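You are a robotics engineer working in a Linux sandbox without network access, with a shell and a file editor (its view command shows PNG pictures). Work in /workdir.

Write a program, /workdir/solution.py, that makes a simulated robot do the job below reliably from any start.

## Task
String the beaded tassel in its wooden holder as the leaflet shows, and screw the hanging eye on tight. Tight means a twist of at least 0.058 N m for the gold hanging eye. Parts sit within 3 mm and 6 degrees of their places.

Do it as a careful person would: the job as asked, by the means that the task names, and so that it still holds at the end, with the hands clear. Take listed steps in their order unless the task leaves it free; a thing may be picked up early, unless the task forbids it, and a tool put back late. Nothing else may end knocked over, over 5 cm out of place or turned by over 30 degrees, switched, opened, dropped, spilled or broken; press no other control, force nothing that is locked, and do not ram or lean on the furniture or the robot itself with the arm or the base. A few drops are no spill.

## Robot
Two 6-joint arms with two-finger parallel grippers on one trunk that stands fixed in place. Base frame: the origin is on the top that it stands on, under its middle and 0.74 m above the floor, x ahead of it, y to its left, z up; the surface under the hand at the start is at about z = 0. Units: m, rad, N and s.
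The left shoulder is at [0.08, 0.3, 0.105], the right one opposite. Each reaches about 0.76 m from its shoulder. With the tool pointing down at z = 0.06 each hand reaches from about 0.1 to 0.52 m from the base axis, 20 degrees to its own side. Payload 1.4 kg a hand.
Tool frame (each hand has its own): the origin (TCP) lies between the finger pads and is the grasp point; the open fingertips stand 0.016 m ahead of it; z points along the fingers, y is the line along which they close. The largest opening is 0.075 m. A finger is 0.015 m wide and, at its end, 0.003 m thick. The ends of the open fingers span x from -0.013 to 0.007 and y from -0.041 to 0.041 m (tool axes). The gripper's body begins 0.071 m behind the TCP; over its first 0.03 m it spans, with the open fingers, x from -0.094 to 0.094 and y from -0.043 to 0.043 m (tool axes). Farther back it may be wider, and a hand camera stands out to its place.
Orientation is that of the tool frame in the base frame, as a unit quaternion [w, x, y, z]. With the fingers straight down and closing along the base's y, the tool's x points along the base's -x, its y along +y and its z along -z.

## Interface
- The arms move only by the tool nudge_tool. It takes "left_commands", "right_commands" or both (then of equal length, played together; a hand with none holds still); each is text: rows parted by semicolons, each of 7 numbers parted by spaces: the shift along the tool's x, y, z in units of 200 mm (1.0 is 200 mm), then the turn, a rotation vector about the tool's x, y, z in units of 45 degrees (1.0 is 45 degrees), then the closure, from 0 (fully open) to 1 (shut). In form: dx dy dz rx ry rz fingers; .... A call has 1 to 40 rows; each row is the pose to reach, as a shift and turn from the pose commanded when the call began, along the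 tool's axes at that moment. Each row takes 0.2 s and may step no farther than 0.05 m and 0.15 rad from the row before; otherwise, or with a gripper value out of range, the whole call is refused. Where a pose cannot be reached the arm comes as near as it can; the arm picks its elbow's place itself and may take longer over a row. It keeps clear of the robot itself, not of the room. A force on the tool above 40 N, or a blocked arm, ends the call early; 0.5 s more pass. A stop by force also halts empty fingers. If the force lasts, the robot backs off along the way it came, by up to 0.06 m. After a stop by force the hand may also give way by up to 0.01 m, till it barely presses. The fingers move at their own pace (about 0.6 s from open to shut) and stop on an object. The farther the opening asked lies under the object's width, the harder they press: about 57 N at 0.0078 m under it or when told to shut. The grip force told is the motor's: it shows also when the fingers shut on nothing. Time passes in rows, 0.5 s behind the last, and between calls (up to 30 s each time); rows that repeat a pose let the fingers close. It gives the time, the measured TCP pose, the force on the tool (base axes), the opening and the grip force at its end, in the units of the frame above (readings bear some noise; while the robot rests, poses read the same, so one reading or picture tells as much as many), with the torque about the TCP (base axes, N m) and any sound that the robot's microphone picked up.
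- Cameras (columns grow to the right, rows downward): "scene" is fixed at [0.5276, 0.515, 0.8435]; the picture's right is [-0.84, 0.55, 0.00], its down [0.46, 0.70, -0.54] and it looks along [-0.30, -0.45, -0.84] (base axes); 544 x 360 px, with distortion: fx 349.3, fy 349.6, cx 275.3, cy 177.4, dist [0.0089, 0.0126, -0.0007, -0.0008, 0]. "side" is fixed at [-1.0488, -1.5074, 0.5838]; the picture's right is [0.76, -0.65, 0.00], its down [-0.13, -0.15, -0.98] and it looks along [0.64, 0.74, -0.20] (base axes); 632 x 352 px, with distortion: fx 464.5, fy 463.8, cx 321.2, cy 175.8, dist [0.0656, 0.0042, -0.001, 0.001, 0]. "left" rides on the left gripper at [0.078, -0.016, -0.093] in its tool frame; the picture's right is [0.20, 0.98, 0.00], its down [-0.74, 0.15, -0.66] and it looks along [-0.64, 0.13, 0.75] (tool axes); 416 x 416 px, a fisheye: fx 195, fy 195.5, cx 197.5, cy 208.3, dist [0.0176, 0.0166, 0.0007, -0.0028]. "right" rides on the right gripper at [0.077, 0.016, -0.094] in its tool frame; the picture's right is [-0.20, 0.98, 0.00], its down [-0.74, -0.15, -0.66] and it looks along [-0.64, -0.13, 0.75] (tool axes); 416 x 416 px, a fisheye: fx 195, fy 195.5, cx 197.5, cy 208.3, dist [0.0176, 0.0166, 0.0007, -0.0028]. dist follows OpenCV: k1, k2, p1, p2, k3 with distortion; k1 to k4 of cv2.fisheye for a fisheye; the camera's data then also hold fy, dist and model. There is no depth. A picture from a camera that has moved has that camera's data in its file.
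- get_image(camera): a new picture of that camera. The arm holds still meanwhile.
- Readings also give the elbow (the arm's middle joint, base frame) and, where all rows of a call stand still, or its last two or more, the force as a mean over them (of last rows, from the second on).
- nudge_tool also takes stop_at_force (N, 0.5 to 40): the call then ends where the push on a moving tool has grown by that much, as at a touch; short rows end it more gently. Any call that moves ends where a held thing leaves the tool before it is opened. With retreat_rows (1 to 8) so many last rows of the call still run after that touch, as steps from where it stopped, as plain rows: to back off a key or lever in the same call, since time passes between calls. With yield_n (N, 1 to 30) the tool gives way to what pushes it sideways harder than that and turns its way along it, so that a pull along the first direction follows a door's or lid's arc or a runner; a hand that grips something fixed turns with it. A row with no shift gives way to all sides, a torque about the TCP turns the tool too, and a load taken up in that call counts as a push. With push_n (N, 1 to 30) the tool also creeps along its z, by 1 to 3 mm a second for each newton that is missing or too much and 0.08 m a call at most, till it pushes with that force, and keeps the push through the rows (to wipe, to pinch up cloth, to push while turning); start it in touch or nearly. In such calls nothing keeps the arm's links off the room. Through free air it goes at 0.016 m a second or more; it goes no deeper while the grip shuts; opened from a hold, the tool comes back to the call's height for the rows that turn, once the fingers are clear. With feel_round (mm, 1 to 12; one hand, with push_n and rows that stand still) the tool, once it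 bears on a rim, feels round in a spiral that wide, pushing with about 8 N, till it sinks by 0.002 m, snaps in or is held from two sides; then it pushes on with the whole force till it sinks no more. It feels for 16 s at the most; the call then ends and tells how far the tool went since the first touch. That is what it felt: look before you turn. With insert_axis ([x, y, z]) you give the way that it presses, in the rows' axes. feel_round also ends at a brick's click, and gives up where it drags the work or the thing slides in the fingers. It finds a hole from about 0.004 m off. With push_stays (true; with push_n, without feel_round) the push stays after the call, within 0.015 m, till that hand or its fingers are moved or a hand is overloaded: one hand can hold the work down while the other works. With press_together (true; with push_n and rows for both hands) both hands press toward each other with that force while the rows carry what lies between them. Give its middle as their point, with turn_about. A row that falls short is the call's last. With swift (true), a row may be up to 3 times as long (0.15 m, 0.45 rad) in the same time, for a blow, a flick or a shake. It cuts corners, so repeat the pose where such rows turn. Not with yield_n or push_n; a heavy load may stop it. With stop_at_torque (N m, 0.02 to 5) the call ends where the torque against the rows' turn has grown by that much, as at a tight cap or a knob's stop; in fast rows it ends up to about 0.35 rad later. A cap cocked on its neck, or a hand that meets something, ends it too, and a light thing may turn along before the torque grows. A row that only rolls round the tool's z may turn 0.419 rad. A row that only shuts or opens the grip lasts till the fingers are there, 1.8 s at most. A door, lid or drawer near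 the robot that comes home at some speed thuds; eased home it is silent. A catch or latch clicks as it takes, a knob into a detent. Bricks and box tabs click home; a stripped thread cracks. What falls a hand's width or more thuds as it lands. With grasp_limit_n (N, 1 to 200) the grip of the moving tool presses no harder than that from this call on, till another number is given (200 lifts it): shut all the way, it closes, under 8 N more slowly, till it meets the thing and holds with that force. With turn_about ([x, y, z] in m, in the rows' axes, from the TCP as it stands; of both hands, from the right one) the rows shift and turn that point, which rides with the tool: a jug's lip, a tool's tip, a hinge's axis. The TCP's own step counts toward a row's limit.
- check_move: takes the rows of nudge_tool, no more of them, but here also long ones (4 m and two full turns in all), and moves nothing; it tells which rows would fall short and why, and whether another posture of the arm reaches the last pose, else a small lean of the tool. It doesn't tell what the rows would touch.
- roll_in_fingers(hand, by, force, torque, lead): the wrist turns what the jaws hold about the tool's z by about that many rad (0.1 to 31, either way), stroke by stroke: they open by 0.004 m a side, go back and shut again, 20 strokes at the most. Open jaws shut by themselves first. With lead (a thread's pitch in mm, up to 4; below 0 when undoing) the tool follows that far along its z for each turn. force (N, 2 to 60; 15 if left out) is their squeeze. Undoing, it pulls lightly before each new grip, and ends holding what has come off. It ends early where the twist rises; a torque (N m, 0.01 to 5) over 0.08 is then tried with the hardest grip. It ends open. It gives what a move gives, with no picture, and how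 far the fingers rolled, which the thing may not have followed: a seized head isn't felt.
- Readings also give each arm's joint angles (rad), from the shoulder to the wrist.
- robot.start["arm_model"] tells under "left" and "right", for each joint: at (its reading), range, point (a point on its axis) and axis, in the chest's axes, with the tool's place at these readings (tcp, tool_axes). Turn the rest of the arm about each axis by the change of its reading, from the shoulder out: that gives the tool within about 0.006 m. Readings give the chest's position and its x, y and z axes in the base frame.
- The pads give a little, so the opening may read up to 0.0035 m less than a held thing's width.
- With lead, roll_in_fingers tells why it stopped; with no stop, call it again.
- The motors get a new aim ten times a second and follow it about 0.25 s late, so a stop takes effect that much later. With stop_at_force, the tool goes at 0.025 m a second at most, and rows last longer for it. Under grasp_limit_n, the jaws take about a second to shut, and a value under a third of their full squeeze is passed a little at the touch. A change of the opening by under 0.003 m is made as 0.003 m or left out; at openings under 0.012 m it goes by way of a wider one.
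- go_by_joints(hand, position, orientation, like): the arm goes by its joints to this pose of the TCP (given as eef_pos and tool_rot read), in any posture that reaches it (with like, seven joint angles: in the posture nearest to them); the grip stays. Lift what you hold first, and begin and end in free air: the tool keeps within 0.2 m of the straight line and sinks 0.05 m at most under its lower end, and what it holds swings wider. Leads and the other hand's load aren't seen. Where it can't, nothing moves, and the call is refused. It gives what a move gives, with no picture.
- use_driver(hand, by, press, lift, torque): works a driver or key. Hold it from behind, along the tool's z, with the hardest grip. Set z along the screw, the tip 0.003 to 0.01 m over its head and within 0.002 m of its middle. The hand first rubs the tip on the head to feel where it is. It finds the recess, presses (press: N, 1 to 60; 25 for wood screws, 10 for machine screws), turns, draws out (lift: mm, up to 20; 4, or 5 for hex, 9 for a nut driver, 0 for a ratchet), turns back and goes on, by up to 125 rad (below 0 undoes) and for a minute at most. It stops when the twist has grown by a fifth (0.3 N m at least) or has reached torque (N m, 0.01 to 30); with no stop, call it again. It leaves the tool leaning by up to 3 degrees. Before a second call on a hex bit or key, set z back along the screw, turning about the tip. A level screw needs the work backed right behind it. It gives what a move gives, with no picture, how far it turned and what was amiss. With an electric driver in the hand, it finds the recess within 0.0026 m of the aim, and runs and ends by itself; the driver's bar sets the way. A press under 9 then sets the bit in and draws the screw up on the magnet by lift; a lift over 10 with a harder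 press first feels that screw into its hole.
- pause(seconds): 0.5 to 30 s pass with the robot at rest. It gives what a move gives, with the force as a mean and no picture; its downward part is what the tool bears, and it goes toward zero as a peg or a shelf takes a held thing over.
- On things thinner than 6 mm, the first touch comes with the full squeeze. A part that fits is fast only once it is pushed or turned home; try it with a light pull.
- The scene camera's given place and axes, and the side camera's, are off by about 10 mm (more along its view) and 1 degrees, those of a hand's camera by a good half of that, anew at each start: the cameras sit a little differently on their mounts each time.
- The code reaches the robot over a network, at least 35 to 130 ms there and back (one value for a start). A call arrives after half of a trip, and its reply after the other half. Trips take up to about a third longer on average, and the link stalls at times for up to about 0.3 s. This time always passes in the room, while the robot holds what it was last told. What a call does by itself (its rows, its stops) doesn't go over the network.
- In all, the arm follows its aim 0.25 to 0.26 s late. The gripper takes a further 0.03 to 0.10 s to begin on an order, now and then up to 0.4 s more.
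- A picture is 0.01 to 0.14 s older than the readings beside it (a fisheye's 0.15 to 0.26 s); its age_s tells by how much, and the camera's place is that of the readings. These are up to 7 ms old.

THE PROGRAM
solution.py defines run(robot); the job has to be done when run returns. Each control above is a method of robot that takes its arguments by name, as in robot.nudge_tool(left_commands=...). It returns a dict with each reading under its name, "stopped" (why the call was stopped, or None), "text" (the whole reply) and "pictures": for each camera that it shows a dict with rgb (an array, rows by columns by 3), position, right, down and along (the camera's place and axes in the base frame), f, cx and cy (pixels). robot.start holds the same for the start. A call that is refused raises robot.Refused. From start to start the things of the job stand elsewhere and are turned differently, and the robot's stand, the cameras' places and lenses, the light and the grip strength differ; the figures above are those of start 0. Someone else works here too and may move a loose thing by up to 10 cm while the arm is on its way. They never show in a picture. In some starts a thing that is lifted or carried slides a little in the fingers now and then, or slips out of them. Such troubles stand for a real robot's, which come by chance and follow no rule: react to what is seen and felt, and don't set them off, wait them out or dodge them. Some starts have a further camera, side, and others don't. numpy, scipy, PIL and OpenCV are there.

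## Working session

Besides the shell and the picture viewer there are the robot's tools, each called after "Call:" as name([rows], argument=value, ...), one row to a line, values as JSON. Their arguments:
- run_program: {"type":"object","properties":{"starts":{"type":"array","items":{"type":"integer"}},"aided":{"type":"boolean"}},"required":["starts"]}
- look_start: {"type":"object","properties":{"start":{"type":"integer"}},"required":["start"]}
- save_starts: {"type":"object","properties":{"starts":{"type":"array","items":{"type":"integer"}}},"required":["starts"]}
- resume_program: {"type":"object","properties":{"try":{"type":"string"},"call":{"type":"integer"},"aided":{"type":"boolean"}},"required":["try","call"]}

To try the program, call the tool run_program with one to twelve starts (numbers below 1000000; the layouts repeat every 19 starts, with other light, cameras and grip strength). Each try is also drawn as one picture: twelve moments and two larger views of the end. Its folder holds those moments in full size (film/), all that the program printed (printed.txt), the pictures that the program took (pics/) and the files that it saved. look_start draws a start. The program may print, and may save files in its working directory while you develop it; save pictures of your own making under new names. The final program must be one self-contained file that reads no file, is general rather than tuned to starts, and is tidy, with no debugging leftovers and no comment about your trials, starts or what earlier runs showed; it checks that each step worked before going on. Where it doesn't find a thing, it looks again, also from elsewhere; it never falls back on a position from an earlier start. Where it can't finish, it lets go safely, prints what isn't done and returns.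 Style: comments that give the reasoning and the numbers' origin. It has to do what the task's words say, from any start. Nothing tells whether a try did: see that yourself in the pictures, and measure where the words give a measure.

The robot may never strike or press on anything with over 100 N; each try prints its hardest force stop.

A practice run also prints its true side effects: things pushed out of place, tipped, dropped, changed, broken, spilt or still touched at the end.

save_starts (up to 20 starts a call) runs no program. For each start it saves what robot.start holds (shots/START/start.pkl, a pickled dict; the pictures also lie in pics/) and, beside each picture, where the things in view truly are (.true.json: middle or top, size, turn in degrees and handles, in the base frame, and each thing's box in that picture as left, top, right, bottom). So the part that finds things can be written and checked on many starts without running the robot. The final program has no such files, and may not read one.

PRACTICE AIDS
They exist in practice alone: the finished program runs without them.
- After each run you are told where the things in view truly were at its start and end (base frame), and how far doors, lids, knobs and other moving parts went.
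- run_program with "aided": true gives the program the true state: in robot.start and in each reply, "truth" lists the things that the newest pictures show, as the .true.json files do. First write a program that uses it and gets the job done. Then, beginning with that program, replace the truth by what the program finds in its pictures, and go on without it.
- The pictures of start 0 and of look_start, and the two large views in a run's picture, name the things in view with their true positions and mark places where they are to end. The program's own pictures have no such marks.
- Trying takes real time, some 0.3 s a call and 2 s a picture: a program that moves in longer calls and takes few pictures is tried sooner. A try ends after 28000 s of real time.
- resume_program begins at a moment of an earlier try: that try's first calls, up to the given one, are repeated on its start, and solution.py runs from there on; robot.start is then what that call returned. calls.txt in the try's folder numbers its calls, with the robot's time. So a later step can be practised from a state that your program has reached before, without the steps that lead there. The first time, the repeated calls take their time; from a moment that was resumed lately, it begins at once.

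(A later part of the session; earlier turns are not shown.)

View /workdir/v/a.png

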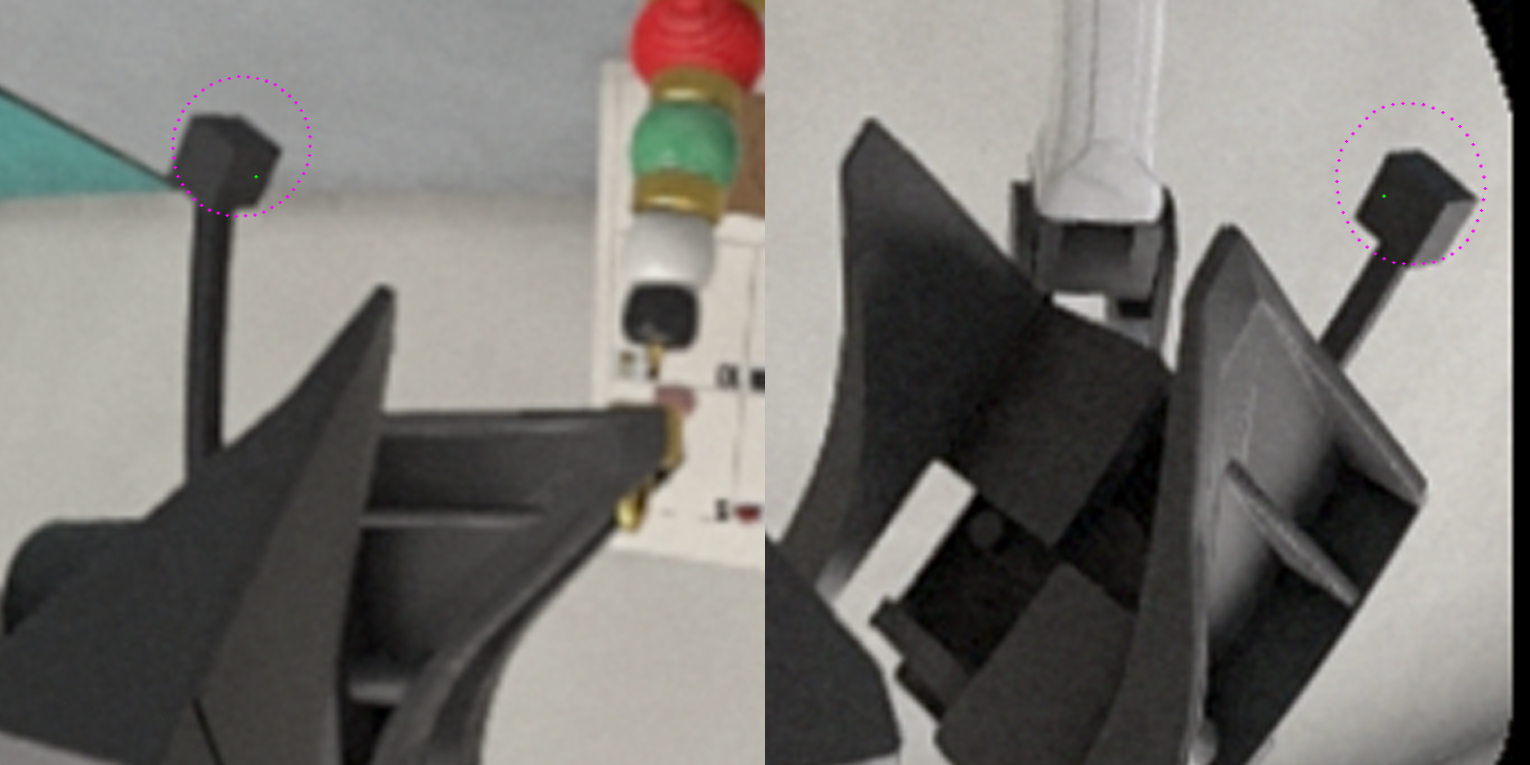

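```bash
cd /workdir; ls dev runs; wc -l dev/*.py; cat dev/mk.sh
```

```text
dev:
base0.py
cam.py
dbg.py
dv.py
e1.py
e2.py
e3.py
e4.py
e5.py
e6.py
e7.py
e8.py
e9.py
ex.py
kin.py
mk.sh
obs_005_start10.pkl
obs_005_start29.pkl
obs_005_start48.pkl
p1_geom.py
p2_view.py
p3_things.py
p4_hand.py
p5_scene.py
p6_plan.py
p7_job.py
shapefit.py
t_a.py
t_b.py
t_c.py
t_cal.py
t_col.py
t_d.py
t_e.py
t_f.py
t_fing.py
t_holder.py
t_k2.py
t_kin.py
t_kp.py
t_obs.py
t_pose.py
t_survey.py
vis0.py

runs:
002_start7
003_start4
004_start4
005_start10
005_start29
005_start48
006_start10
006_start29
007_start10
007_start67
008_start0
009_start0
010_start0
010_start10
010_start12
011_start0
012_start0
013_start0
014_start0
015_start0
016_start0
017_start0
018_start0
019_start0
020_start0
021_start0
022_start0
    31 dev/base0.py
    68 dev/cam.py
    52 dev/dbg.py
    49 dev/dv.py
    16 dev/e1.py
    33 dev/e2.py
    31 dev/e3.py
    19 dev/e4.py
    38 dev/e5.py
    25 dev/e6.py
    11 dev/e7.py
     8 dev/e8.py
    14 dev/e9.py
    20 dev/ex.py
    86 dev/kin.py
   135 dev/p1_geom.py
   219 dev/p2_view.py
    60 dev/p3_things.py
   239 dev/p4_hand.py
   222 dev/p5_scene.py
    97 dev/p6_plan.py
   313 dev/p7_job.py
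    30 dev/shapefit.py
    11 dev/t_a.py
    53 dev/t_b.py
    56 dev/t_c.py
    39 dev/t_cal.py
    22 dev/t_col.py
    29 dev/t_d.py
    18 dev/t_e.py
    14 dev/t_f.py
    45 dev/t_fing.py
    15 dev/t_holder.py
     8 dev/t_k2.py
    17 dev/t_kin.py
    12 dev/t_kp.py
    20 dev/t_obs.py
    30 dev/t_pose.py
    24 dev/t_survey.py
    60 dev/vis0.py
  2289 total
#!/bin/bash
cd /workdir/dev; cat "$@" > ../solution.py; python3 -m py_compile ../solution.py
```

```bash
cd /workdir/dev; cat p1_geom.py p2_view.py
```

```text
import contextlib
import functools
import itertools
import math
from dataclasses import dataclass, field

import cv2
import numpy as np
from scipy.sparse.csgraph import dijkstra
from scipy.spatial import ConvexHull
from scipy.spatial.transform import Rotation

X, Y, UP = np.eye(3)
MM = 0.001
DEG = math.pi / 180


# ---------------------------------------------------------------- geometry

def unit(v):
    v = np.asarray(v, float)
    return v / np.maximum(np.linalg.norm(v, axis=-1, keepdims=True), 1e-12)


def length(v):
    return np.linalg.norm(v, axis=-1)


def turn(vector):
    """Rotation matrices of rotation vectors."""
    vector = np.asarray(vector, float)
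    return Rotation.from_rotvec(vector.reshape(-1, 3)).as_matrix().reshape(vector.shape + (3,))


def about(axis, angle):
    return turn(np.multiply.outer(angle, axis))


def turn_vector(matrix):
    return Rotation.from_matrix(matrix).as_rotvec()


def turn_onto(a, b):
    """The shortest rotation that takes direction a to direction b."""
    axis = np.cross(a, b)
    return turn(unit(axis) * math.atan2(length(axis), np.dot(a, b)))


def apply(matrix, vector):
    return np.einsum("...ij,...j->...i", matrix, vector)


def wrap(angle):
    return (angle + math.pi) % (2 * math.pi) - math.pi


def bearing(v):
    return np.arctan2(v[..., 1], v[..., 0])


def level(heading):
    return np.stack([np.cos(heading), np.sin(heading), np.zeros_like(heading)], -1)


def tool_axes(heading, lean):
    """Fingers down, then leaned to point toward the heading. The jaws close level and the camera is behind."""
    return about(UP, heading) @ about(-Y, lean) @ np.diag([-1.0, 1.0, -1.0])


class Kinematics:
    """One arm in closed form: a base turn, three pitch joints in one plane, a side swing and a roll."""
    JOINTS = [0, 1, 3, 4, 5, 6]  # the third of the seven readings belongs to no joint

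    def __init__(self, model, chest):
        at, point, axis = (np.array(model[key]) for key in ("at", "point", "axis"))
        point = point + chest
        wrist = point[6] + axis[6] * ((point[5] - point[6]) @ axis[6])
        self.tcp, self.axes = np.array(model["tcp"]) + chest, np.array(model["tool_axes"]).T
        self.range = np.array(model["range"])[self.JOINTS]
        self.side = np.sign(axis[0][2])
        self.base = np.array([*point[0][:2], point[1][2]])
        self.offset = length(point[1] - self.base)
        self.upper, self.fore = length(point[3] - point[1]), length(point[4] - point[3])
        self.crank = at[1] + at[3] - math.acos((point[4] - point[3])[2] / self.fore)
        self.link = length(wrist - point[4])
        self.hand = (self.tcp - wrist) @ self.axes

    def chain(self, q):
        """Shoulder, elbow, forearm's end, wrist and TCP, and the tool's axes."""
        yaw, pitch = self.side * q[..., 0], q[..., 1] + q[..., 2] + q[..., 3]
        out = level(yaw)
        points = [self.base + self.offset * out]
        for size, angle in ((self.upper, q[..., 1]), (self.fore, q[..., 1] + q[..., 2] - self.crank),
                            (self.link, pitch)):
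            points.append(points[-1] + size * (np.sin(angle)[..., None] * out + np.cos(angle)[..., None] * UP))
        axes = (about(UP, yaw) @ about(Y, pitch) @ about(X, self.side * (q[..., 4] - math.pi / 2))
                @ about(UP, self.side * q[..., 5]))
        return np.stack(points + [points[-1] + axes @ self.hand], -2), axes

    def forward(self, q):
        points, axes = self.chain(q)
        return points[..., -1, :], axes

    def inverse(self, tcp, axes):
        """Joint angles with the elbow up; the elbow's is NaN where the arm is too short."""
        wrist = tcp - axes @ self.hand - self.base
        yaw = bearing(wrist)
        local = about(-UP, yaw) @ axes
        x, z = local[..., 0], local[..., 2]
        pitch = np.arctan2(z[..., 0], z[..., 2]) % (2 * math.pi)
        out = length(wrist[..., :2]) - self.offset - self.link * np.sin(pitch)
        up = wrist[..., 2] - self.link * np.cos(pitch)
        cos = (out ** 2 + up ** 2 - self.upper ** 2 - self.fore ** 2) / (2 * self.upper * self.fore)
        bend = np.arccos(np.clip(cos, -1, 1))
        lift = np.arctan2(out, up) - np.arctan2(self.fore * np.sin(bend), self.upper + self.fore * np.cos(bend))
        elbow = np.where(abs(cos) <= 1, bend + self.crank, np.nan)
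        unrolled = np.stack([np.cos(pitch), 0 * pitch, -np.sin(pitch)], -1)
        roll = np.arctan2((np.cross(unrolled, x) * z).sum(-1), (unrolled * x).sum(-1))
        swing = math.pi / 2 - self.side * np.arcsin(np.clip(z[..., 1], -1, 1))
        return np.stack([self.side * yaw, lift, elbow, pitch - lift - elbow, swing, self.side * roll], -1)

    def slack(self, q):
        """The least room (rad) to a joint's limit, or to an elbow within 0.35 rad of straight."""
        room = np.minimum(q - self.range[:, 0], self.range[:, 1] - q).min(-1)
        return np.nan_to_num(np.minimum(room, q[..., 2] - self.crank - 0.35), nan=-1.0)

    def jacobian(self, q, point):
        """Shift and turn, per radian of each joint, of a point given in the tool's axes."""
        tcp, axes = self.forward(q[..., None, :] + 1e-5 * np.eye(7, 6))
        spot = tcp + axes @ point
        spin = (axes[..., :6, :, :] - axes[..., 6:, :, :]) @ np.swapaxes(axes[..., 6:, :, :], -1, -2)
        rows = np.concatenate([spot[..., :6, :] - spot[..., 6:, :], spin[..., [2, 0, 1], [1, 2, 0]]], -1)
        return np.swapaxes(rows, -1, -2) / 1e-5


# ---------------------------------------------------------------- pictures

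# Weights on red, green and blue, each taken relative to the table's. Those of the four hues add up to zero,
# so shadows, paper and the grey fingers vanish in them.
TINTS = {"gold": (0.5, 0.5, -1), "red": (1, -0.5, -0.5), "green": (-1, 1, 0), "wood": (1, 0, -1),
         "white": (1 / 3, 1 / 3, 1 / 3), "black": (-1 / 3, -1 / 3, -1 / 3)}
LENS_CIRCLE = 222  # px from the middle of a fisheye picture; it is black farther out


class Piece:
    """A convex piece of a thing: the hull of some points. An edge between two `cut` points is no real edge."""

    def __init__(self, points, tint=None, cut=None):
        self.points, self.tint = np.asarray(points, float), tint
        self.cut = np.zeros(len(self.points), bool) if cut is None else np.asarray(cut)

    def faces(self):
        return np.unique(ConvexHull(self.points).equations.round(6), axis=0)

    def distance(self, points):
        """The distance from the piece, or a little less; below zero inside."""
        return (points @ self.faces[:, :3].T + self.faces[:, 3]).max(-1)

    def blocks(self, eye, points, margin):
        """Whether the lines of sight to the points pass within the margin of the piece."""
        start = self.faces[:, :3] @ eye + self.faces[:, 3] - margin
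        rate = (points - eye) @ self.faces[:, :3].T
        cross = -start / np.where(abs(rate) < 1e-12, 1e-12, rate)
        return np.where(rate < 0, cross, 0).max(-1) < np.minimum(np.where(rate < 0, 1, cross).min(-1), 1)


def revolve(profile, tint=None, count=48):
    """A turned piece from its (radius, height) pairs in mm."""
    ring = level(np.arange(count) * 2 * math.pi / count)
    return Piece(np.concatenate([(radius * ring + height * UP) * MM for radius, height in profile]), tint)


def block(*layers, tint=None):
    """A piece through rectangles (z, x from, x to, y from, y to) in mm."""
    return Piece([[x * MM, y * MM, z * MM] for z, *span in layers for x in span[:2] for y in span[2:]], tint)


@dataclass
class Pose:
    at: np.ndarray
    axes: np.ndarray = field(default_factory=lambda: np.eye(3))

    def __call__(self, points):
        return np.asarray(points) @ self.axes.T + self.at

    def __matmul__(self, other):
        return Pose(self(other.at), self.axes @ other.axes)

    def local(self, points):
        return (points - self.at) @ self.axes

    def inverse(self):
        return Pose(-self.at @ self.axes, self.axes.T)

    def shifted(self, shift):
        return Pose(self.at + shift, self.axes)


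@dataclass
class Fit:
    pose: Pose
    support: float  # the share of the visible outline that lies on an edge in the picture
    seen: float  # the share of the outline that is not hidden
    spread: np.ndarray  # covariance of the shift and the turn

    def spread_at(self, point):
        rates = np.hstack([np.eye(3), np.cross(np.eye(3), self.pose.axes @ point).T])
        return rates @ self.spread @ rates.T


class View:
    """A picture with its camera. Colours are relative to the table's, which cancels light and colour cast."""

    def __init__(self, picture):
        axes = np.array([picture["right"], picture["down"], picture["along"]]).T
        self.camera = Pose(np.array(picture["position"], float), Rotation.from_matrix(axes).as_matrix())
        self.focal = np.array([picture["f"], picture.get("fy", picture["f"])])
        self.middle = np.array([picture["cx"], picture["cy"]])
        self.fisheye = picture.get("model") == "fisheye"
        self.terms = np.array(picture.get("dist", (0, 0)))[:4 if self.fisheye else 2]
        self.blockers = []  # (pose, pieces) of the hands
        rgb = picture["rgb"].astype(np.float32)
        self.size = np.array(rgb.shape[1::-1])
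        self.image = rgb / self.table_colour(rgb)

    def table_colour(self, rgb):
        # The middle of the table is in front of the leaflet and short of the next bench at every stand.
        pixels = np.mgrid[0:self.size[0]:4, 0:self.size[1] // (2 if self.fisheye else 1):4].reshape(2, -1).T
        spots, colours = self.on_level(pixels, 0.0), rgb[pixels[:, 1], pixels[:, 0]]
        lit = self.inside(pixels) & (colours.min(1) > 45)
        table = lit & (abs(spots[:, 0] - 0.22) < 0.22) & (abs(spots[:, 1]) < 0.42)
        return np.median(colours[table if table.sum() > 100 else lit], axis=0)

    def stretch(self, radius):
        return 1 + sum(term * radius ** (2 * k + 2) for k, term in enumerate(self.terms))

    def project(self, points):
        local = self.camera.local(points)
        side = np.maximum(length(local[..., :2]), 1e-12)
        angle = np.minimum(np.arctan2(side, local[..., 2]), 1.5)
        radius = angle if self.fisheye else np.tan(angle)
        return local[..., :2] * (radius * self.stretch(radius) / side)[..., None] * self.focal + self.middle

    def rays(self, pixels):
        flat = (pixels - self.middle) / self.focal
        radius = length(flat)
        for _ in range(5):
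            radius = length(flat) / self.stretch(radius)
        angle = (radius if self.fisheye else np.arctan(radius))[..., None]
        return np.concatenate([unit(flat) * np.sin(angle), np.cos(angle)], -1) @ self.camera.axes.T

    def on_level(self, pixels, height):
        rays = self.rays(pixels)
        return self.camera.at + rays * ((height - self.camera.at[2]) / np.minimum(rays[..., 2:], -1e-3))

    def inside(self, pixels):
        framed = ((pixels > 2) & (pixels < self.size - 3)).all(-1)
        return framed & (length(pixels - self.middle) < LENS_CIRCLE) if self.fisheye else framed

    def visible(self, points, margin=1.0 * MM):
        clear = self.inside(self.project(points))
        for pose, pieces in self.blockers:
            for piece in pieces:
                clear &= ~piece.blocks(pose.local(self.camera.at), pose.local(points), margin)
        return clear

    def sample(self, plane, pixels):
        grid = np.float32(pixels).reshape(len(pixels), -1, 2)
        values = cv2.remap(plane, grid, None, cv2.INTER_CUBIC, borderMode=cv2.BORDER_REPLICATE)
        return values.reshape(pixels.shape[:-1] + plane.shape[2:])

    def outline(self, shape, pose):
        """Points on a thing's outline (in its own frame), their outward normals in the picture and their tints."""
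        sight = unit(pose(np.mean([piece.points.mean(0) for piece in shape], 0)) - self.camera.at)
        frame = turn_onto(UP, sight)

        def flatten(points):
            local = (pose(points) - self.camera.at) @ frame
            return local[:, :2] / np.maximum(local[:, 2:], 1e-3) * self.focal[0]

        flats = [flatten(piece.points) for piece in shape]
        hulls = [cv2.convexHull(np.float32(flat), returnPoints=False).ravel() for flat in flats]
        points, along, tints = [], [], []
        for piece, flat, hull in zip(shape, flats, hulls):
            ring = np.append(hull, hull[0])
            run = np.append(0, np.cumsum(length(np.diff(flat[ring], axis=0))))
            count = int(np.clip(run[-1] / 2, 24, 140))  # a point every second pixel
            steps = (np.arange(count) + 0.5) * run[-1] / count
            k = np.searchsorted(run, steps) - 1
            edge = piece.points[ring[k + 1]] - piece.points[ring[k]]
            spots = piece.points[ring[k]] + edge * ((steps - run[k]) / (run[k + 1] - run[k]))[:, None]
            keep = ~(piece.cut[ring[k]] & piece.cut[ring[k + 1]]) & (piece.tint is not None)
            for other, other_flat, other_hull in zip(shape, flats, hulls):
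                if other is not piece:
                    corners = other_flat[other_hull]
                    inward = unit(np.roll(corners, -1, 0) - corners)[:, ::-1] * (-1, 1)
                    keep &= ((flatten(spots)[:, None] - corners) * inward).sum(-1).min(1) < -1
            points.append(spots[keep])
            along.append(unit(edge[keep]))
            tints += [piece.tint] * keep.sum()
        points = np.concatenate(points)
        step = unit(self.project(pose(points + 1e-4 * np.concatenate(along))) - self.project(pose(points)))
        return points, step[:, ::-1] * (1, -1), np.array(tints)

    def edges(self, tint, pixels, normals, reach):
        """How far along each normal the steepest fall of the tint lies (px), and how steep it is."""
        steps = np.arange(-reach - 1, reach + 1.01, 0.5)
        lines = pixels[:, None] + steps[:, None] * normals[:, None]
        beside = normals[:, None, ::-1] * (0.8, -0.8)
        profile = sum(self.sample(self.image, lines + k * beside) for k in (-1, 0, 1)) / 3
        change = profile[:, :-4] - profile[:, 4:]
        fall = change @ TINTS[tint]
        if tint == "white":  # in shade, or before paper, a white bead is the darker one
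            fall = np.hypot(fall, 2 * change @ TINTS["wood"])
        top = fall[:, 1:-1].argmax(1) + 1
        before, peak, after = (fall[np.arange(len(fall)), top + k] for k in (-1, 0, 1))
        real = (peak > before) & (peak > after) & (peak > 0)
        offset = steps[top + 2] + 0.25 * (before - after) / np.where(real, before - 2 * peak + after, -1)
        return offset, np.where(real, peak, 0)

    def fit(self, shape, guess, shift, tilt, reaches=(5, 3, 2, 2)):
        """Lay a thing's outline on the picture's edges. shift and tilt: how far the guess may be off, per axis."""
        # A seventh unknown lets blur widen or narrow the whole outline by a fifth of a pixel or so.
        prior = np.diag(np.concatenate([np.ones(3) * shift, np.ones(3) * tilt, [0.2]]) ** -2.0)
        pose, total = guess, np.zeros(7)
        for reach in reaches:
            points, normals, tints = self.outline(shape, pose)
            clear = self.visible(pose(points))
            if clear.sum() < 6:
                return Fit(guess, 0.0, 0.0, np.linalg.inv(prior)[:6, :6])
            spots, normals, tints = pose(points[clear]), normals[clear], tints[clear]
            pixels = self.project(spots)
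            offset, firm = np.zeros(len(spots)), np.zeros(len(spots))
            for name in set(tints):
                own = tints == name
                offset[own], steep = self.edges(name, pixels[own], normals[own], reach)
                firm[own] = steep > max(0.3 * np.percentile(steep, 75), 0.03)
            slide = np.stack([((self.project(spots + 1e-5 * e) - pixels) * normals).sum(1) / 1e-5
                              for e in np.eye(3)], -1)
            rates = np.column_stack([slide, np.cross(spots - pose.at, slide), np.ones(len(spots))])
            offset -= total[6]
            step = np.zeros(7)
            for scale in (reach, reach / 2, 0.8, 0.5, 0.5):
                # Neighbouring points share their noise, so each counts as good to half a pixel only.
                weight = firm / (1 + ((offset - rates @ step) / scale) ** 2) / 0.5 ** 2
                knowledge = rates.T * weight @ rates + prior
                step = np.linalg.solve(knowledge, rates.T * weight @ offset - prior @ total)
            total += step
            pose = Pose(guess.at + total[:3], turn(total[3:6]) @ guess.axes)
        support = (firm * (abs(offset - rates @ step) < 0.8)).mean()
        return Fit(pose, support, clear.mean(), np.linalg.inv(knowledge)[:6, :6])
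```

```bash
cd /workdir/dev; cat p3_things.py p4_hand.py
```

```text
# ---------------------------------------------------------------- the parts

@dataclass(eq=False)
class Kind:
    """A sort of part. Its z is the axis of the finished tassel, and its origin lies `height` above the table."""
    name: str
    tint: str
    radius: float
    height: float
    shape: list
    balls: list  # (x, y, z, radius) in mm: what the arms keep away from


def bead(name, tint, diameter, height, top, power=3):
    """A barrel whose ends have `top` times its diameter."""
    along = np.sin(np.linspace(-1, 1, 13) * math.pi / 2)
    profile = zip(diameter / 2 * (1 - (1 - top) * abs(along) ** power), height / 2 * along)
    return Kind(name, tint, diameter / 2 * MM, height / 2 * MM, [revolve(profile, tint)], [(0, 0, 0, diameter / 2)])


def hoop(radius, wire, height):
    """An upright ring in the x-z plane."""
    tube = revolve([(radius + wire * math.cos(a), wire * math.sin(a)) for a in np.arange(8) * math.pi / 4], count=32)
    return Piece(tube.points[:, [0, 2, 1]] + height * MM * UP, "gold")


CAP = bead("gold bell cap", "gold", 38.8, 16, 0.85)
MOULD = bead("red cord mould", "red", 36.4, 24, 0.67)
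SPACER = bead("gold spacer ring", "gold", 23, 9, 0.88, power=8)
GREEN = bead("green bead", "green", 27.8, 21, 0.71)
WHITE = bead("white bead", "white", 23.2, 18, 0.75)
BLACK = bead("black bead", "black", 19, 15, 0.79)
BEADS = [CAP, MOULD, SPACER, GREEN, SPACER, WHITE, BLACK]  # the leaflet's steps 3 to 9

EYE = Kind("gold hanging eye", "gold", 9.3 * MM, 9.3 * MM,
           [revolve([(8.7, -6.2), (9.3, -5.6), (9.3, 4.7), (8.6, 6.2)], "gold"), hoop(8.4, 1.7, 14.2)],
           [(0, 0, 0, 11), (0, 0, 14, 10)])
SKIRT_TOP, ROD_TIP = 38 * MM, 158 * MM  # above the skirt's origin


def rod(start):
    """The skirt's rod from this height up; what it comes out of hides its lower end."""
    piece = revolve([(2, start / MM), (2, 156), (1.4, 157.4), (0.3, 158)], "gold", count=16)
    piece.cut[:16] = True
    return piece


SKIRT = Kind("red tassel skirt", "red", 18 * MM, 40 * MM,
             [revolve([(16.6, -40), (17.6, -38), (17.5, -15), (16.6, 2), (14.8, 9), (12.2, 13)], "red"),
              revolve([(12.2, 13), (12.2, 24)]),
              revolve([(12.2, 24), (15, 28), (17.2, 33), (15.7, 38)], "red"), rod(SKIRT_TOP)],
             [(0, 0, z, 20) for z in (-25, 0, 25)] + [(0, 0, z, 5) for z in range(48, 160, 10)])
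SEAT, RIM = 8 * MM, 40 * MM  # the floor and the rim of the holder's cup, above the table
HOLDER = Kind("wooden holder", "wood", 27 * MM, 15 * MM,
              [block((-15, -34.5, 34.5, -50, 50), (-7.5, -34.5, 34.5, -50, 50), tint="wood"),
               revolve([(27, -7.5), (27, 24), (26, 25)], "wood")],
              [(0, 0, 8, 32)] + [(x, y, -25, 22) for x in (-20, 20) for y in (-35, 0, 35)])
KINDS = [HOLDER, SKIRT, CAP, MOULD, SPACER, GREEN, WHITE, BLACK, EYE]


# ---------------------------------------------------------------- the hands

OPEN = 0.075
# Per joint, in rad: how far the command has to lead to overcome friction, and the play in the gear.
FRICTION = np.array([8.5, 9.0, 21.0, 17.5, 17.0, 17.5]) * 1e-3
FRICTION_PER_LOAD = np.array([0, 1.5, 0, 0, 0, 0]) * 1e-3  # per N m: only the shoulder's load varies much
DROOP = np.array([0, -3.5, -3.5, 0, 0, 0]) * 1e-3
BACKLASH = np.array([0.11, 0.05, 0.0, 0.06, 0.13, 0.18]) * DEG
JERK = np.array([2, 3, 5, 3, 2.5, 3]) * 1e-3  # by how much a joint misses a small step
FEW_JOINTS = np.array([moved for moved in itertools.product((0, 1), repeat=6) if 0 < sum(moved) < 4])
LINK_MASS = np.array([1.24, 0.85, 0.46, 0.9])  # kg: upper arm, forearm, wrist link, gripper
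# An arm's flaws: six joint offsets, the give of the three pitch joints per N m, the camera's shift and turn on
# the gripper, and the shift and tilt of the arm's foot on the table.
USUAL_FLAWS = np.concatenate([np.zeros(6), np.full(3, 0.14 * DEG), np.zeros(11)])
FLAW_SPREAD = np.concatenate([np.array([0.7, 1.2, 1.2, 2, 2, 2.5]) * DEG, np.full(3, 0.05 * DEG), np.full(3, 6 * MM),
                              np.full(3, 0.6 * DEG), np.full(3, 5 * MM), np.full(2, 1.2 * DEG)])


class Trouble(Exception):
    """A step failed in a way that the program cannot mend."""


def fingertips(gap):
    """The last 16 mm of the fingers: wedges, straight on the camera's side. Their outline calibrates the camera."""
    half, pieces = gap / 2 / MM, []
    for side in (1, -1):
        pieces.append(block((16, -4.8, 6, side * half, side * (half + 2.7)),
                            (0, -19.1, 6.3, side * half, side * (half + 5.4)), tint="black"))
        pieces[-1].cut[4:] = True
    return pieces


@functools.lru_cache(maxsize=None)
def gripper(gap_mm):
    """Fingers, rail and motor in the tool's axes."""
    pieces = fingertips(gap_mm * MM)
    for side in (1, -1):
        inner, ribs = side * gap_mm / 2, [side * (gap_mm / 2 + thick) for thick in (5.4, 6.5, 22, 23.5)]
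        pieces.append(block((0, -19.1, 6.3, inner, ribs[0]), (-14, -31, 6.5, inner, ribs[1])))
        pieces.append(block((-14, -31, 6.5, inner, ribs[1]), (-47, -62, 7, inner, ribs[2]),
                            (-70, -94, 7.5, inner, ribs[3])))
    motor = revolve([(31, -170), (31, -90)], count=12).points - 44 * MM * X
    return pieces + [block((-63, -94, 8, -43, 43), (-90, -94, 8, -43, 43)), Piece(motor)]


class Hand:
    """An arm with its gripper and camera. `links` are the joints' true angles, `q` those that the motors read."""

    def __init__(self, robot, name):
        self.robot, self.name = robot, name
        self.arm = Kinematics(robot.start["arm_model"][name], np.array(robot.start["chest position"]))
        self.flaws = USUAL_FLAWS.copy()
        self.play = np.zeros(6)
        self.extra_lead = np.zeros((3, 6))  # what friction lately took beyond the table, by way of motion
        self.q = self.other = self.mount = self.load = None
        self.read(robot.start)
        self.aim, self.closure = self.reading, 0.0

    def read(self, reply):
        w, *xyz = reply[self.name + "_tool_rot"]
        self.reading = Pose(np.array(reply[self.name + "_eef_pos"]), Rotation.from_quat([*xyz, w]).as_matrix())
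        q = self.arm.inverse(self.reading.at, self.reading.axes)  # finer than the joint readings
        if self.q is not None:
            self.play = np.clip(self.play + q - self.q, -BACKLASH, BACKLASH)
        self.q, self.gap = q, reply[self.name + "_finger_gap"]
        self.force, self.torque = (np.array(reply[f"{self.name}_{key}"]) for key in ("force", "torque"))

    def weight(self, q):
        """Gravity's torque on each joint."""
        points = self.arm.chain(q)[0]
        out = (points * level(self.arm.side * q[..., :1])).sum(-1)
        middles = (out[..., :-1] + out[..., 1:]) / 2
        torque = np.zeros(q.shape)
        for k in range(3):
            torque[..., k + 1] = 9.81 * ((middles[..., k:] - out[..., k:k + 1]) @ LINK_MASS[k:])
        return torque

    def bend(self, q, flaws):
        return flaws[:6] + self.weight(q) * np.concatenate([[0], flaws[6:9], [0, 0]])

    def camera(self, flaws):
        """The camera's pose in the tool's axes."""
        return Pose(self.mount.at + flaws[9:12], turn(flaws[12:15]) @ self.mount.axes)

    def foot(self, flaws):
        """The move that takes the arm from where it is said to stand to where it stands."""
        tilt = turn([*flaws[18:], 0])
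        return Pose(self.arm.base + flaws[15:18] - tilt @ self.arm.base, tilt)

    def place(self, links, flaws=None):
        """The tool's true pose, or poses, at these angles."""
        return self.foot(self.flaws if flaws is None else flaws) @ Pose(*self.arm.forward(links))

    @property
    def links(self):
        return self.q - self.play + self.bend(self.q, self.flaws)

    @property
    def tool(self):
        return self.place(self.links)

    def balls(self, links):
        """The arm, the camera and its stalk, and what is held, as balls: their centres and their radii."""
        (points, axes), foot = self.arm.chain(links), self.foot(self.flaws)
        riding = [(88, 18 * self.arm.side, -100, 20), (55, 12 * self.arm.side, -105, 9), (25, 0, -112, 9)]
        riding = np.array(riding, float) * MM
        if self.load:
            held = np.array(self.load.kind.balls) * MM
            riding = np.vstack([riding, np.column_stack([self.load.pose(held[:, :3]), held[:, 3]])])
        share = np.linspace(0, 1, 6)[1:, None]
        arm = [points[..., k:k + 1, :] * (1 - share) + points[..., k + 1:k + 2, :] * share for k in (1, 0)]
        centres = [points[..., -1:, :] + riding[:, :3] @ np.swapaxes(axes, -1, -2), points[..., 3:4, :]] + arm
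        return foot(np.concatenate(centres, -2)), np.concatenate([riding[:, 3], np.full(11, 42 * MM)])

    def solve(self, pose):
        local = self.foot(self.flaws).inverse() @ pose
        return self.arm.inverse(local.at, local.axes)

    def slack(self, links):
        return self.arm.slack(links - self.flaws[:6])

    def lead(self, q, way):
        """How far beyond q the command has to lie for joints that move this way (-1, 0 or 1) to end at q."""
        friction = FRICTION + FRICTION_PER_LOAD * abs(self.weight(q))
        return DROOP + way * friction + self.extra_lead[way, np.arange(6)]

    def rows(self, poses):
        steps = [self.aim.inverse() @ pose for pose in poses]
        numbers = [(*step.at / 0.2, *turn_vector(step.axes) / (45 * DEG), self.closure) for step in steps]
        return {self.name + "_commands": "; ".join(" ".join(f"{value:.6f}" for value in row) for row in numbers)}

    def send(self, poses, closure=None, **options):
        """Command the poses, with rows put in between where a step is too long. Returns why it stopped, if it did."""
        self.closure = self.closure if closure is None else closure
        rows, last = [], self.aim
        for pose in poses:
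            shift, spin = pose.at - last.at, turn_vector(pose.axes @ last.axes.T)
            count = int(max(length(shift) / 0.048, length(spin) / 0.145)) + 1
            rows += [Pose(last.at + shift * k / count, turn(spin * k / count) @ last.axes)
                     for k in range(1, count + 1)]
            last = pose
        for first in range(0, len(rows), 40):
            reply = self.robot.nudge_tool(**self.rows(rows[first:first + 40]), **options)
            self.aim = rows[first:first + 40][-1]
            self.read(reply)
            self.other.read(reply)
            # Friction leaves the tool 15 mm from its command at most; beyond that the robot has cut the move short.
            if reply["stopped"] or length(self.reading.at - self.aim.at) > 25 * MM:
                self.rest()
                return reply["stopped"] or "fell short"
        return None

    def rest(self):
        """Command the pose where the hand stands. After a stop this is how to know the command again."""
        *xyz, w = Rotation.from_matrix(self.reading.axes).as_quat()
        self.aim = self.reading
        with contextlib.suppress(self.robot.Refused):  # close to the other arm it declines even this
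            self.read(self.robot.go_by_joints(hand=self.name, position=list(self.aim.at), orientation=[w, *xyz],
                                              like=list(np.insert(self.q, 2, 0.0))))

    def drive(self, path, closure=None, **options):
        """Go through true joint angles, a row each. Each joint is led by its friction the way that it moves."""
        last, q, way, poses = self.links, self.q, np.zeros(6, int), []
        for links in path:
            moves = abs(links - last) > 1e-3
            way = np.where(moves, np.sign(links - last), way).astype(int)
            last = np.where(moves, links, last)
            q = np.where(moves, last - self.bend(last - self.flaws[:6], self.flaws) + BACKLASH * way, q)
            poses.append(Pose(*self.arm.forward(q + self.lead(q, way))))
        stopped = self.send(poses + poses[-1:], closure, **options)
        if not stopped and abs(q - self.q).max() < 0.02:  # beyond that something was in the way
            self.extra_lead[way, np.arange(6)] += np.clip(q - self.q, -0.008, 0.008) * abs(way) * 0.8
            self.extra_lead = np.clip(self.extra_lead, -0.012, 0.012)
        return stopped

    def sweep(self, corners, closure=None):
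        """Go briskly through the corners, straight in joint space, easing in and out."""
        path = []
        for start, goal in zip([self.links] + corners[:-1], corners):
            points = self.arm.chain(np.linspace(start, goal, 8))[0][:, -1]
            count = int(max(length(np.diff(points, axis=0)).sum() / 0.028, length(goal - start) / 0.09)) + 2
            path += [start + (goal - start) * (1 - math.cos(math.pi * k / count)) / 2 for k in range(1, count + 1)]
        return self.drive(path, closure)

    def line(self, goal, step=0.012):
        """Joint angles along the straight way to a pose."""
        start = self.tool
        shift, spin = goal.at - start.at, turn_vector(goal.axes @ start.axes.T)
        count = int(max(length(shift), length(spin) * 0.15) / step) + 1
        share = np.arange(1, count + 1)[:, None] / count
        return self.solve(Pose(start.at + share * shift, turn(share * spin) @ start.axes))

    def settle(self, goal, within=1.2 * MM):
        """Go straight to a pose, and correct what friction leaves of the way."""
        for _ in range(3):
            stopped = self.drive(self.line(goal))
            if stopped or length(self.tool.at - goal.at) < within:
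                return stopped
        return None

    def home_in(self, point, target, within=0.4 * MM, height=0.15):
        """Bring a point of the tool to the target; `height` is how much z counts. Each joint that moves adds its
        jerk, so as few as will do are moved."""
        weights = np.array([1, 1, height, 0.01, 0.01, 0.002])
        for _ in range(4):
            miss = np.append(target - self.tool(point), np.zeros(3)) * weights
            if length(miss) < within:
                break
            rates = weights[:, None] * self.arm.jacobian(self.links, point) * FEW_JOINTS[:, None]
            steps = np.linalg.pinv(rates) @ miss
            cost = 3 * length(apply(rates, steps) - miss) + length((rates * JERK).reshape(len(rates), -1))
            self.drive([self.links + steps[cost.argmin()]])

    def allowed(self, path):
        """Whether the robot would follow this path, which it does not where it comes too near to itself."""
        path = np.asarray(path)[np.unique(np.linspace(0, len(path) - 1, 24).astype(int))]
        poses = [Pose(*self.arm.forward(links - self.bend(links, self.flaws))) for links in path]
        try:
            reply = self.robot.check_move(**self.rows(poses))
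        except self.robot.Refused:
            return False
        return self.name + " hand would fall short" not in reply

    def grip(self, gap, force=None):
        """Open the fingers to the gap, or shut them with the force."""
        options = {} if force is None else {"grasp_limit_n": force}
        self.send([self.aim] * 3, float(np.clip(1 - gap / OPEN, 0, 1)), **options)

    def look(self):
        """A picture, with the camera where the calibration puts it and the hands marked as hiding things."""
        view = View(self.robot.get_image(camera=self.name)["pictures"][self.name])
        if self.mount is None:
            self.mount = self.reading.inverse() @ view.camera
        view.hand, view.q, view.play = self, self.q, self.play
        view.camera = self.tool @ self.camera(self.flaws)
        view.blockers = [(hand.tool, gripper(round(hand.gap / MM))) for hand in (self, self.other)]
        return view
```

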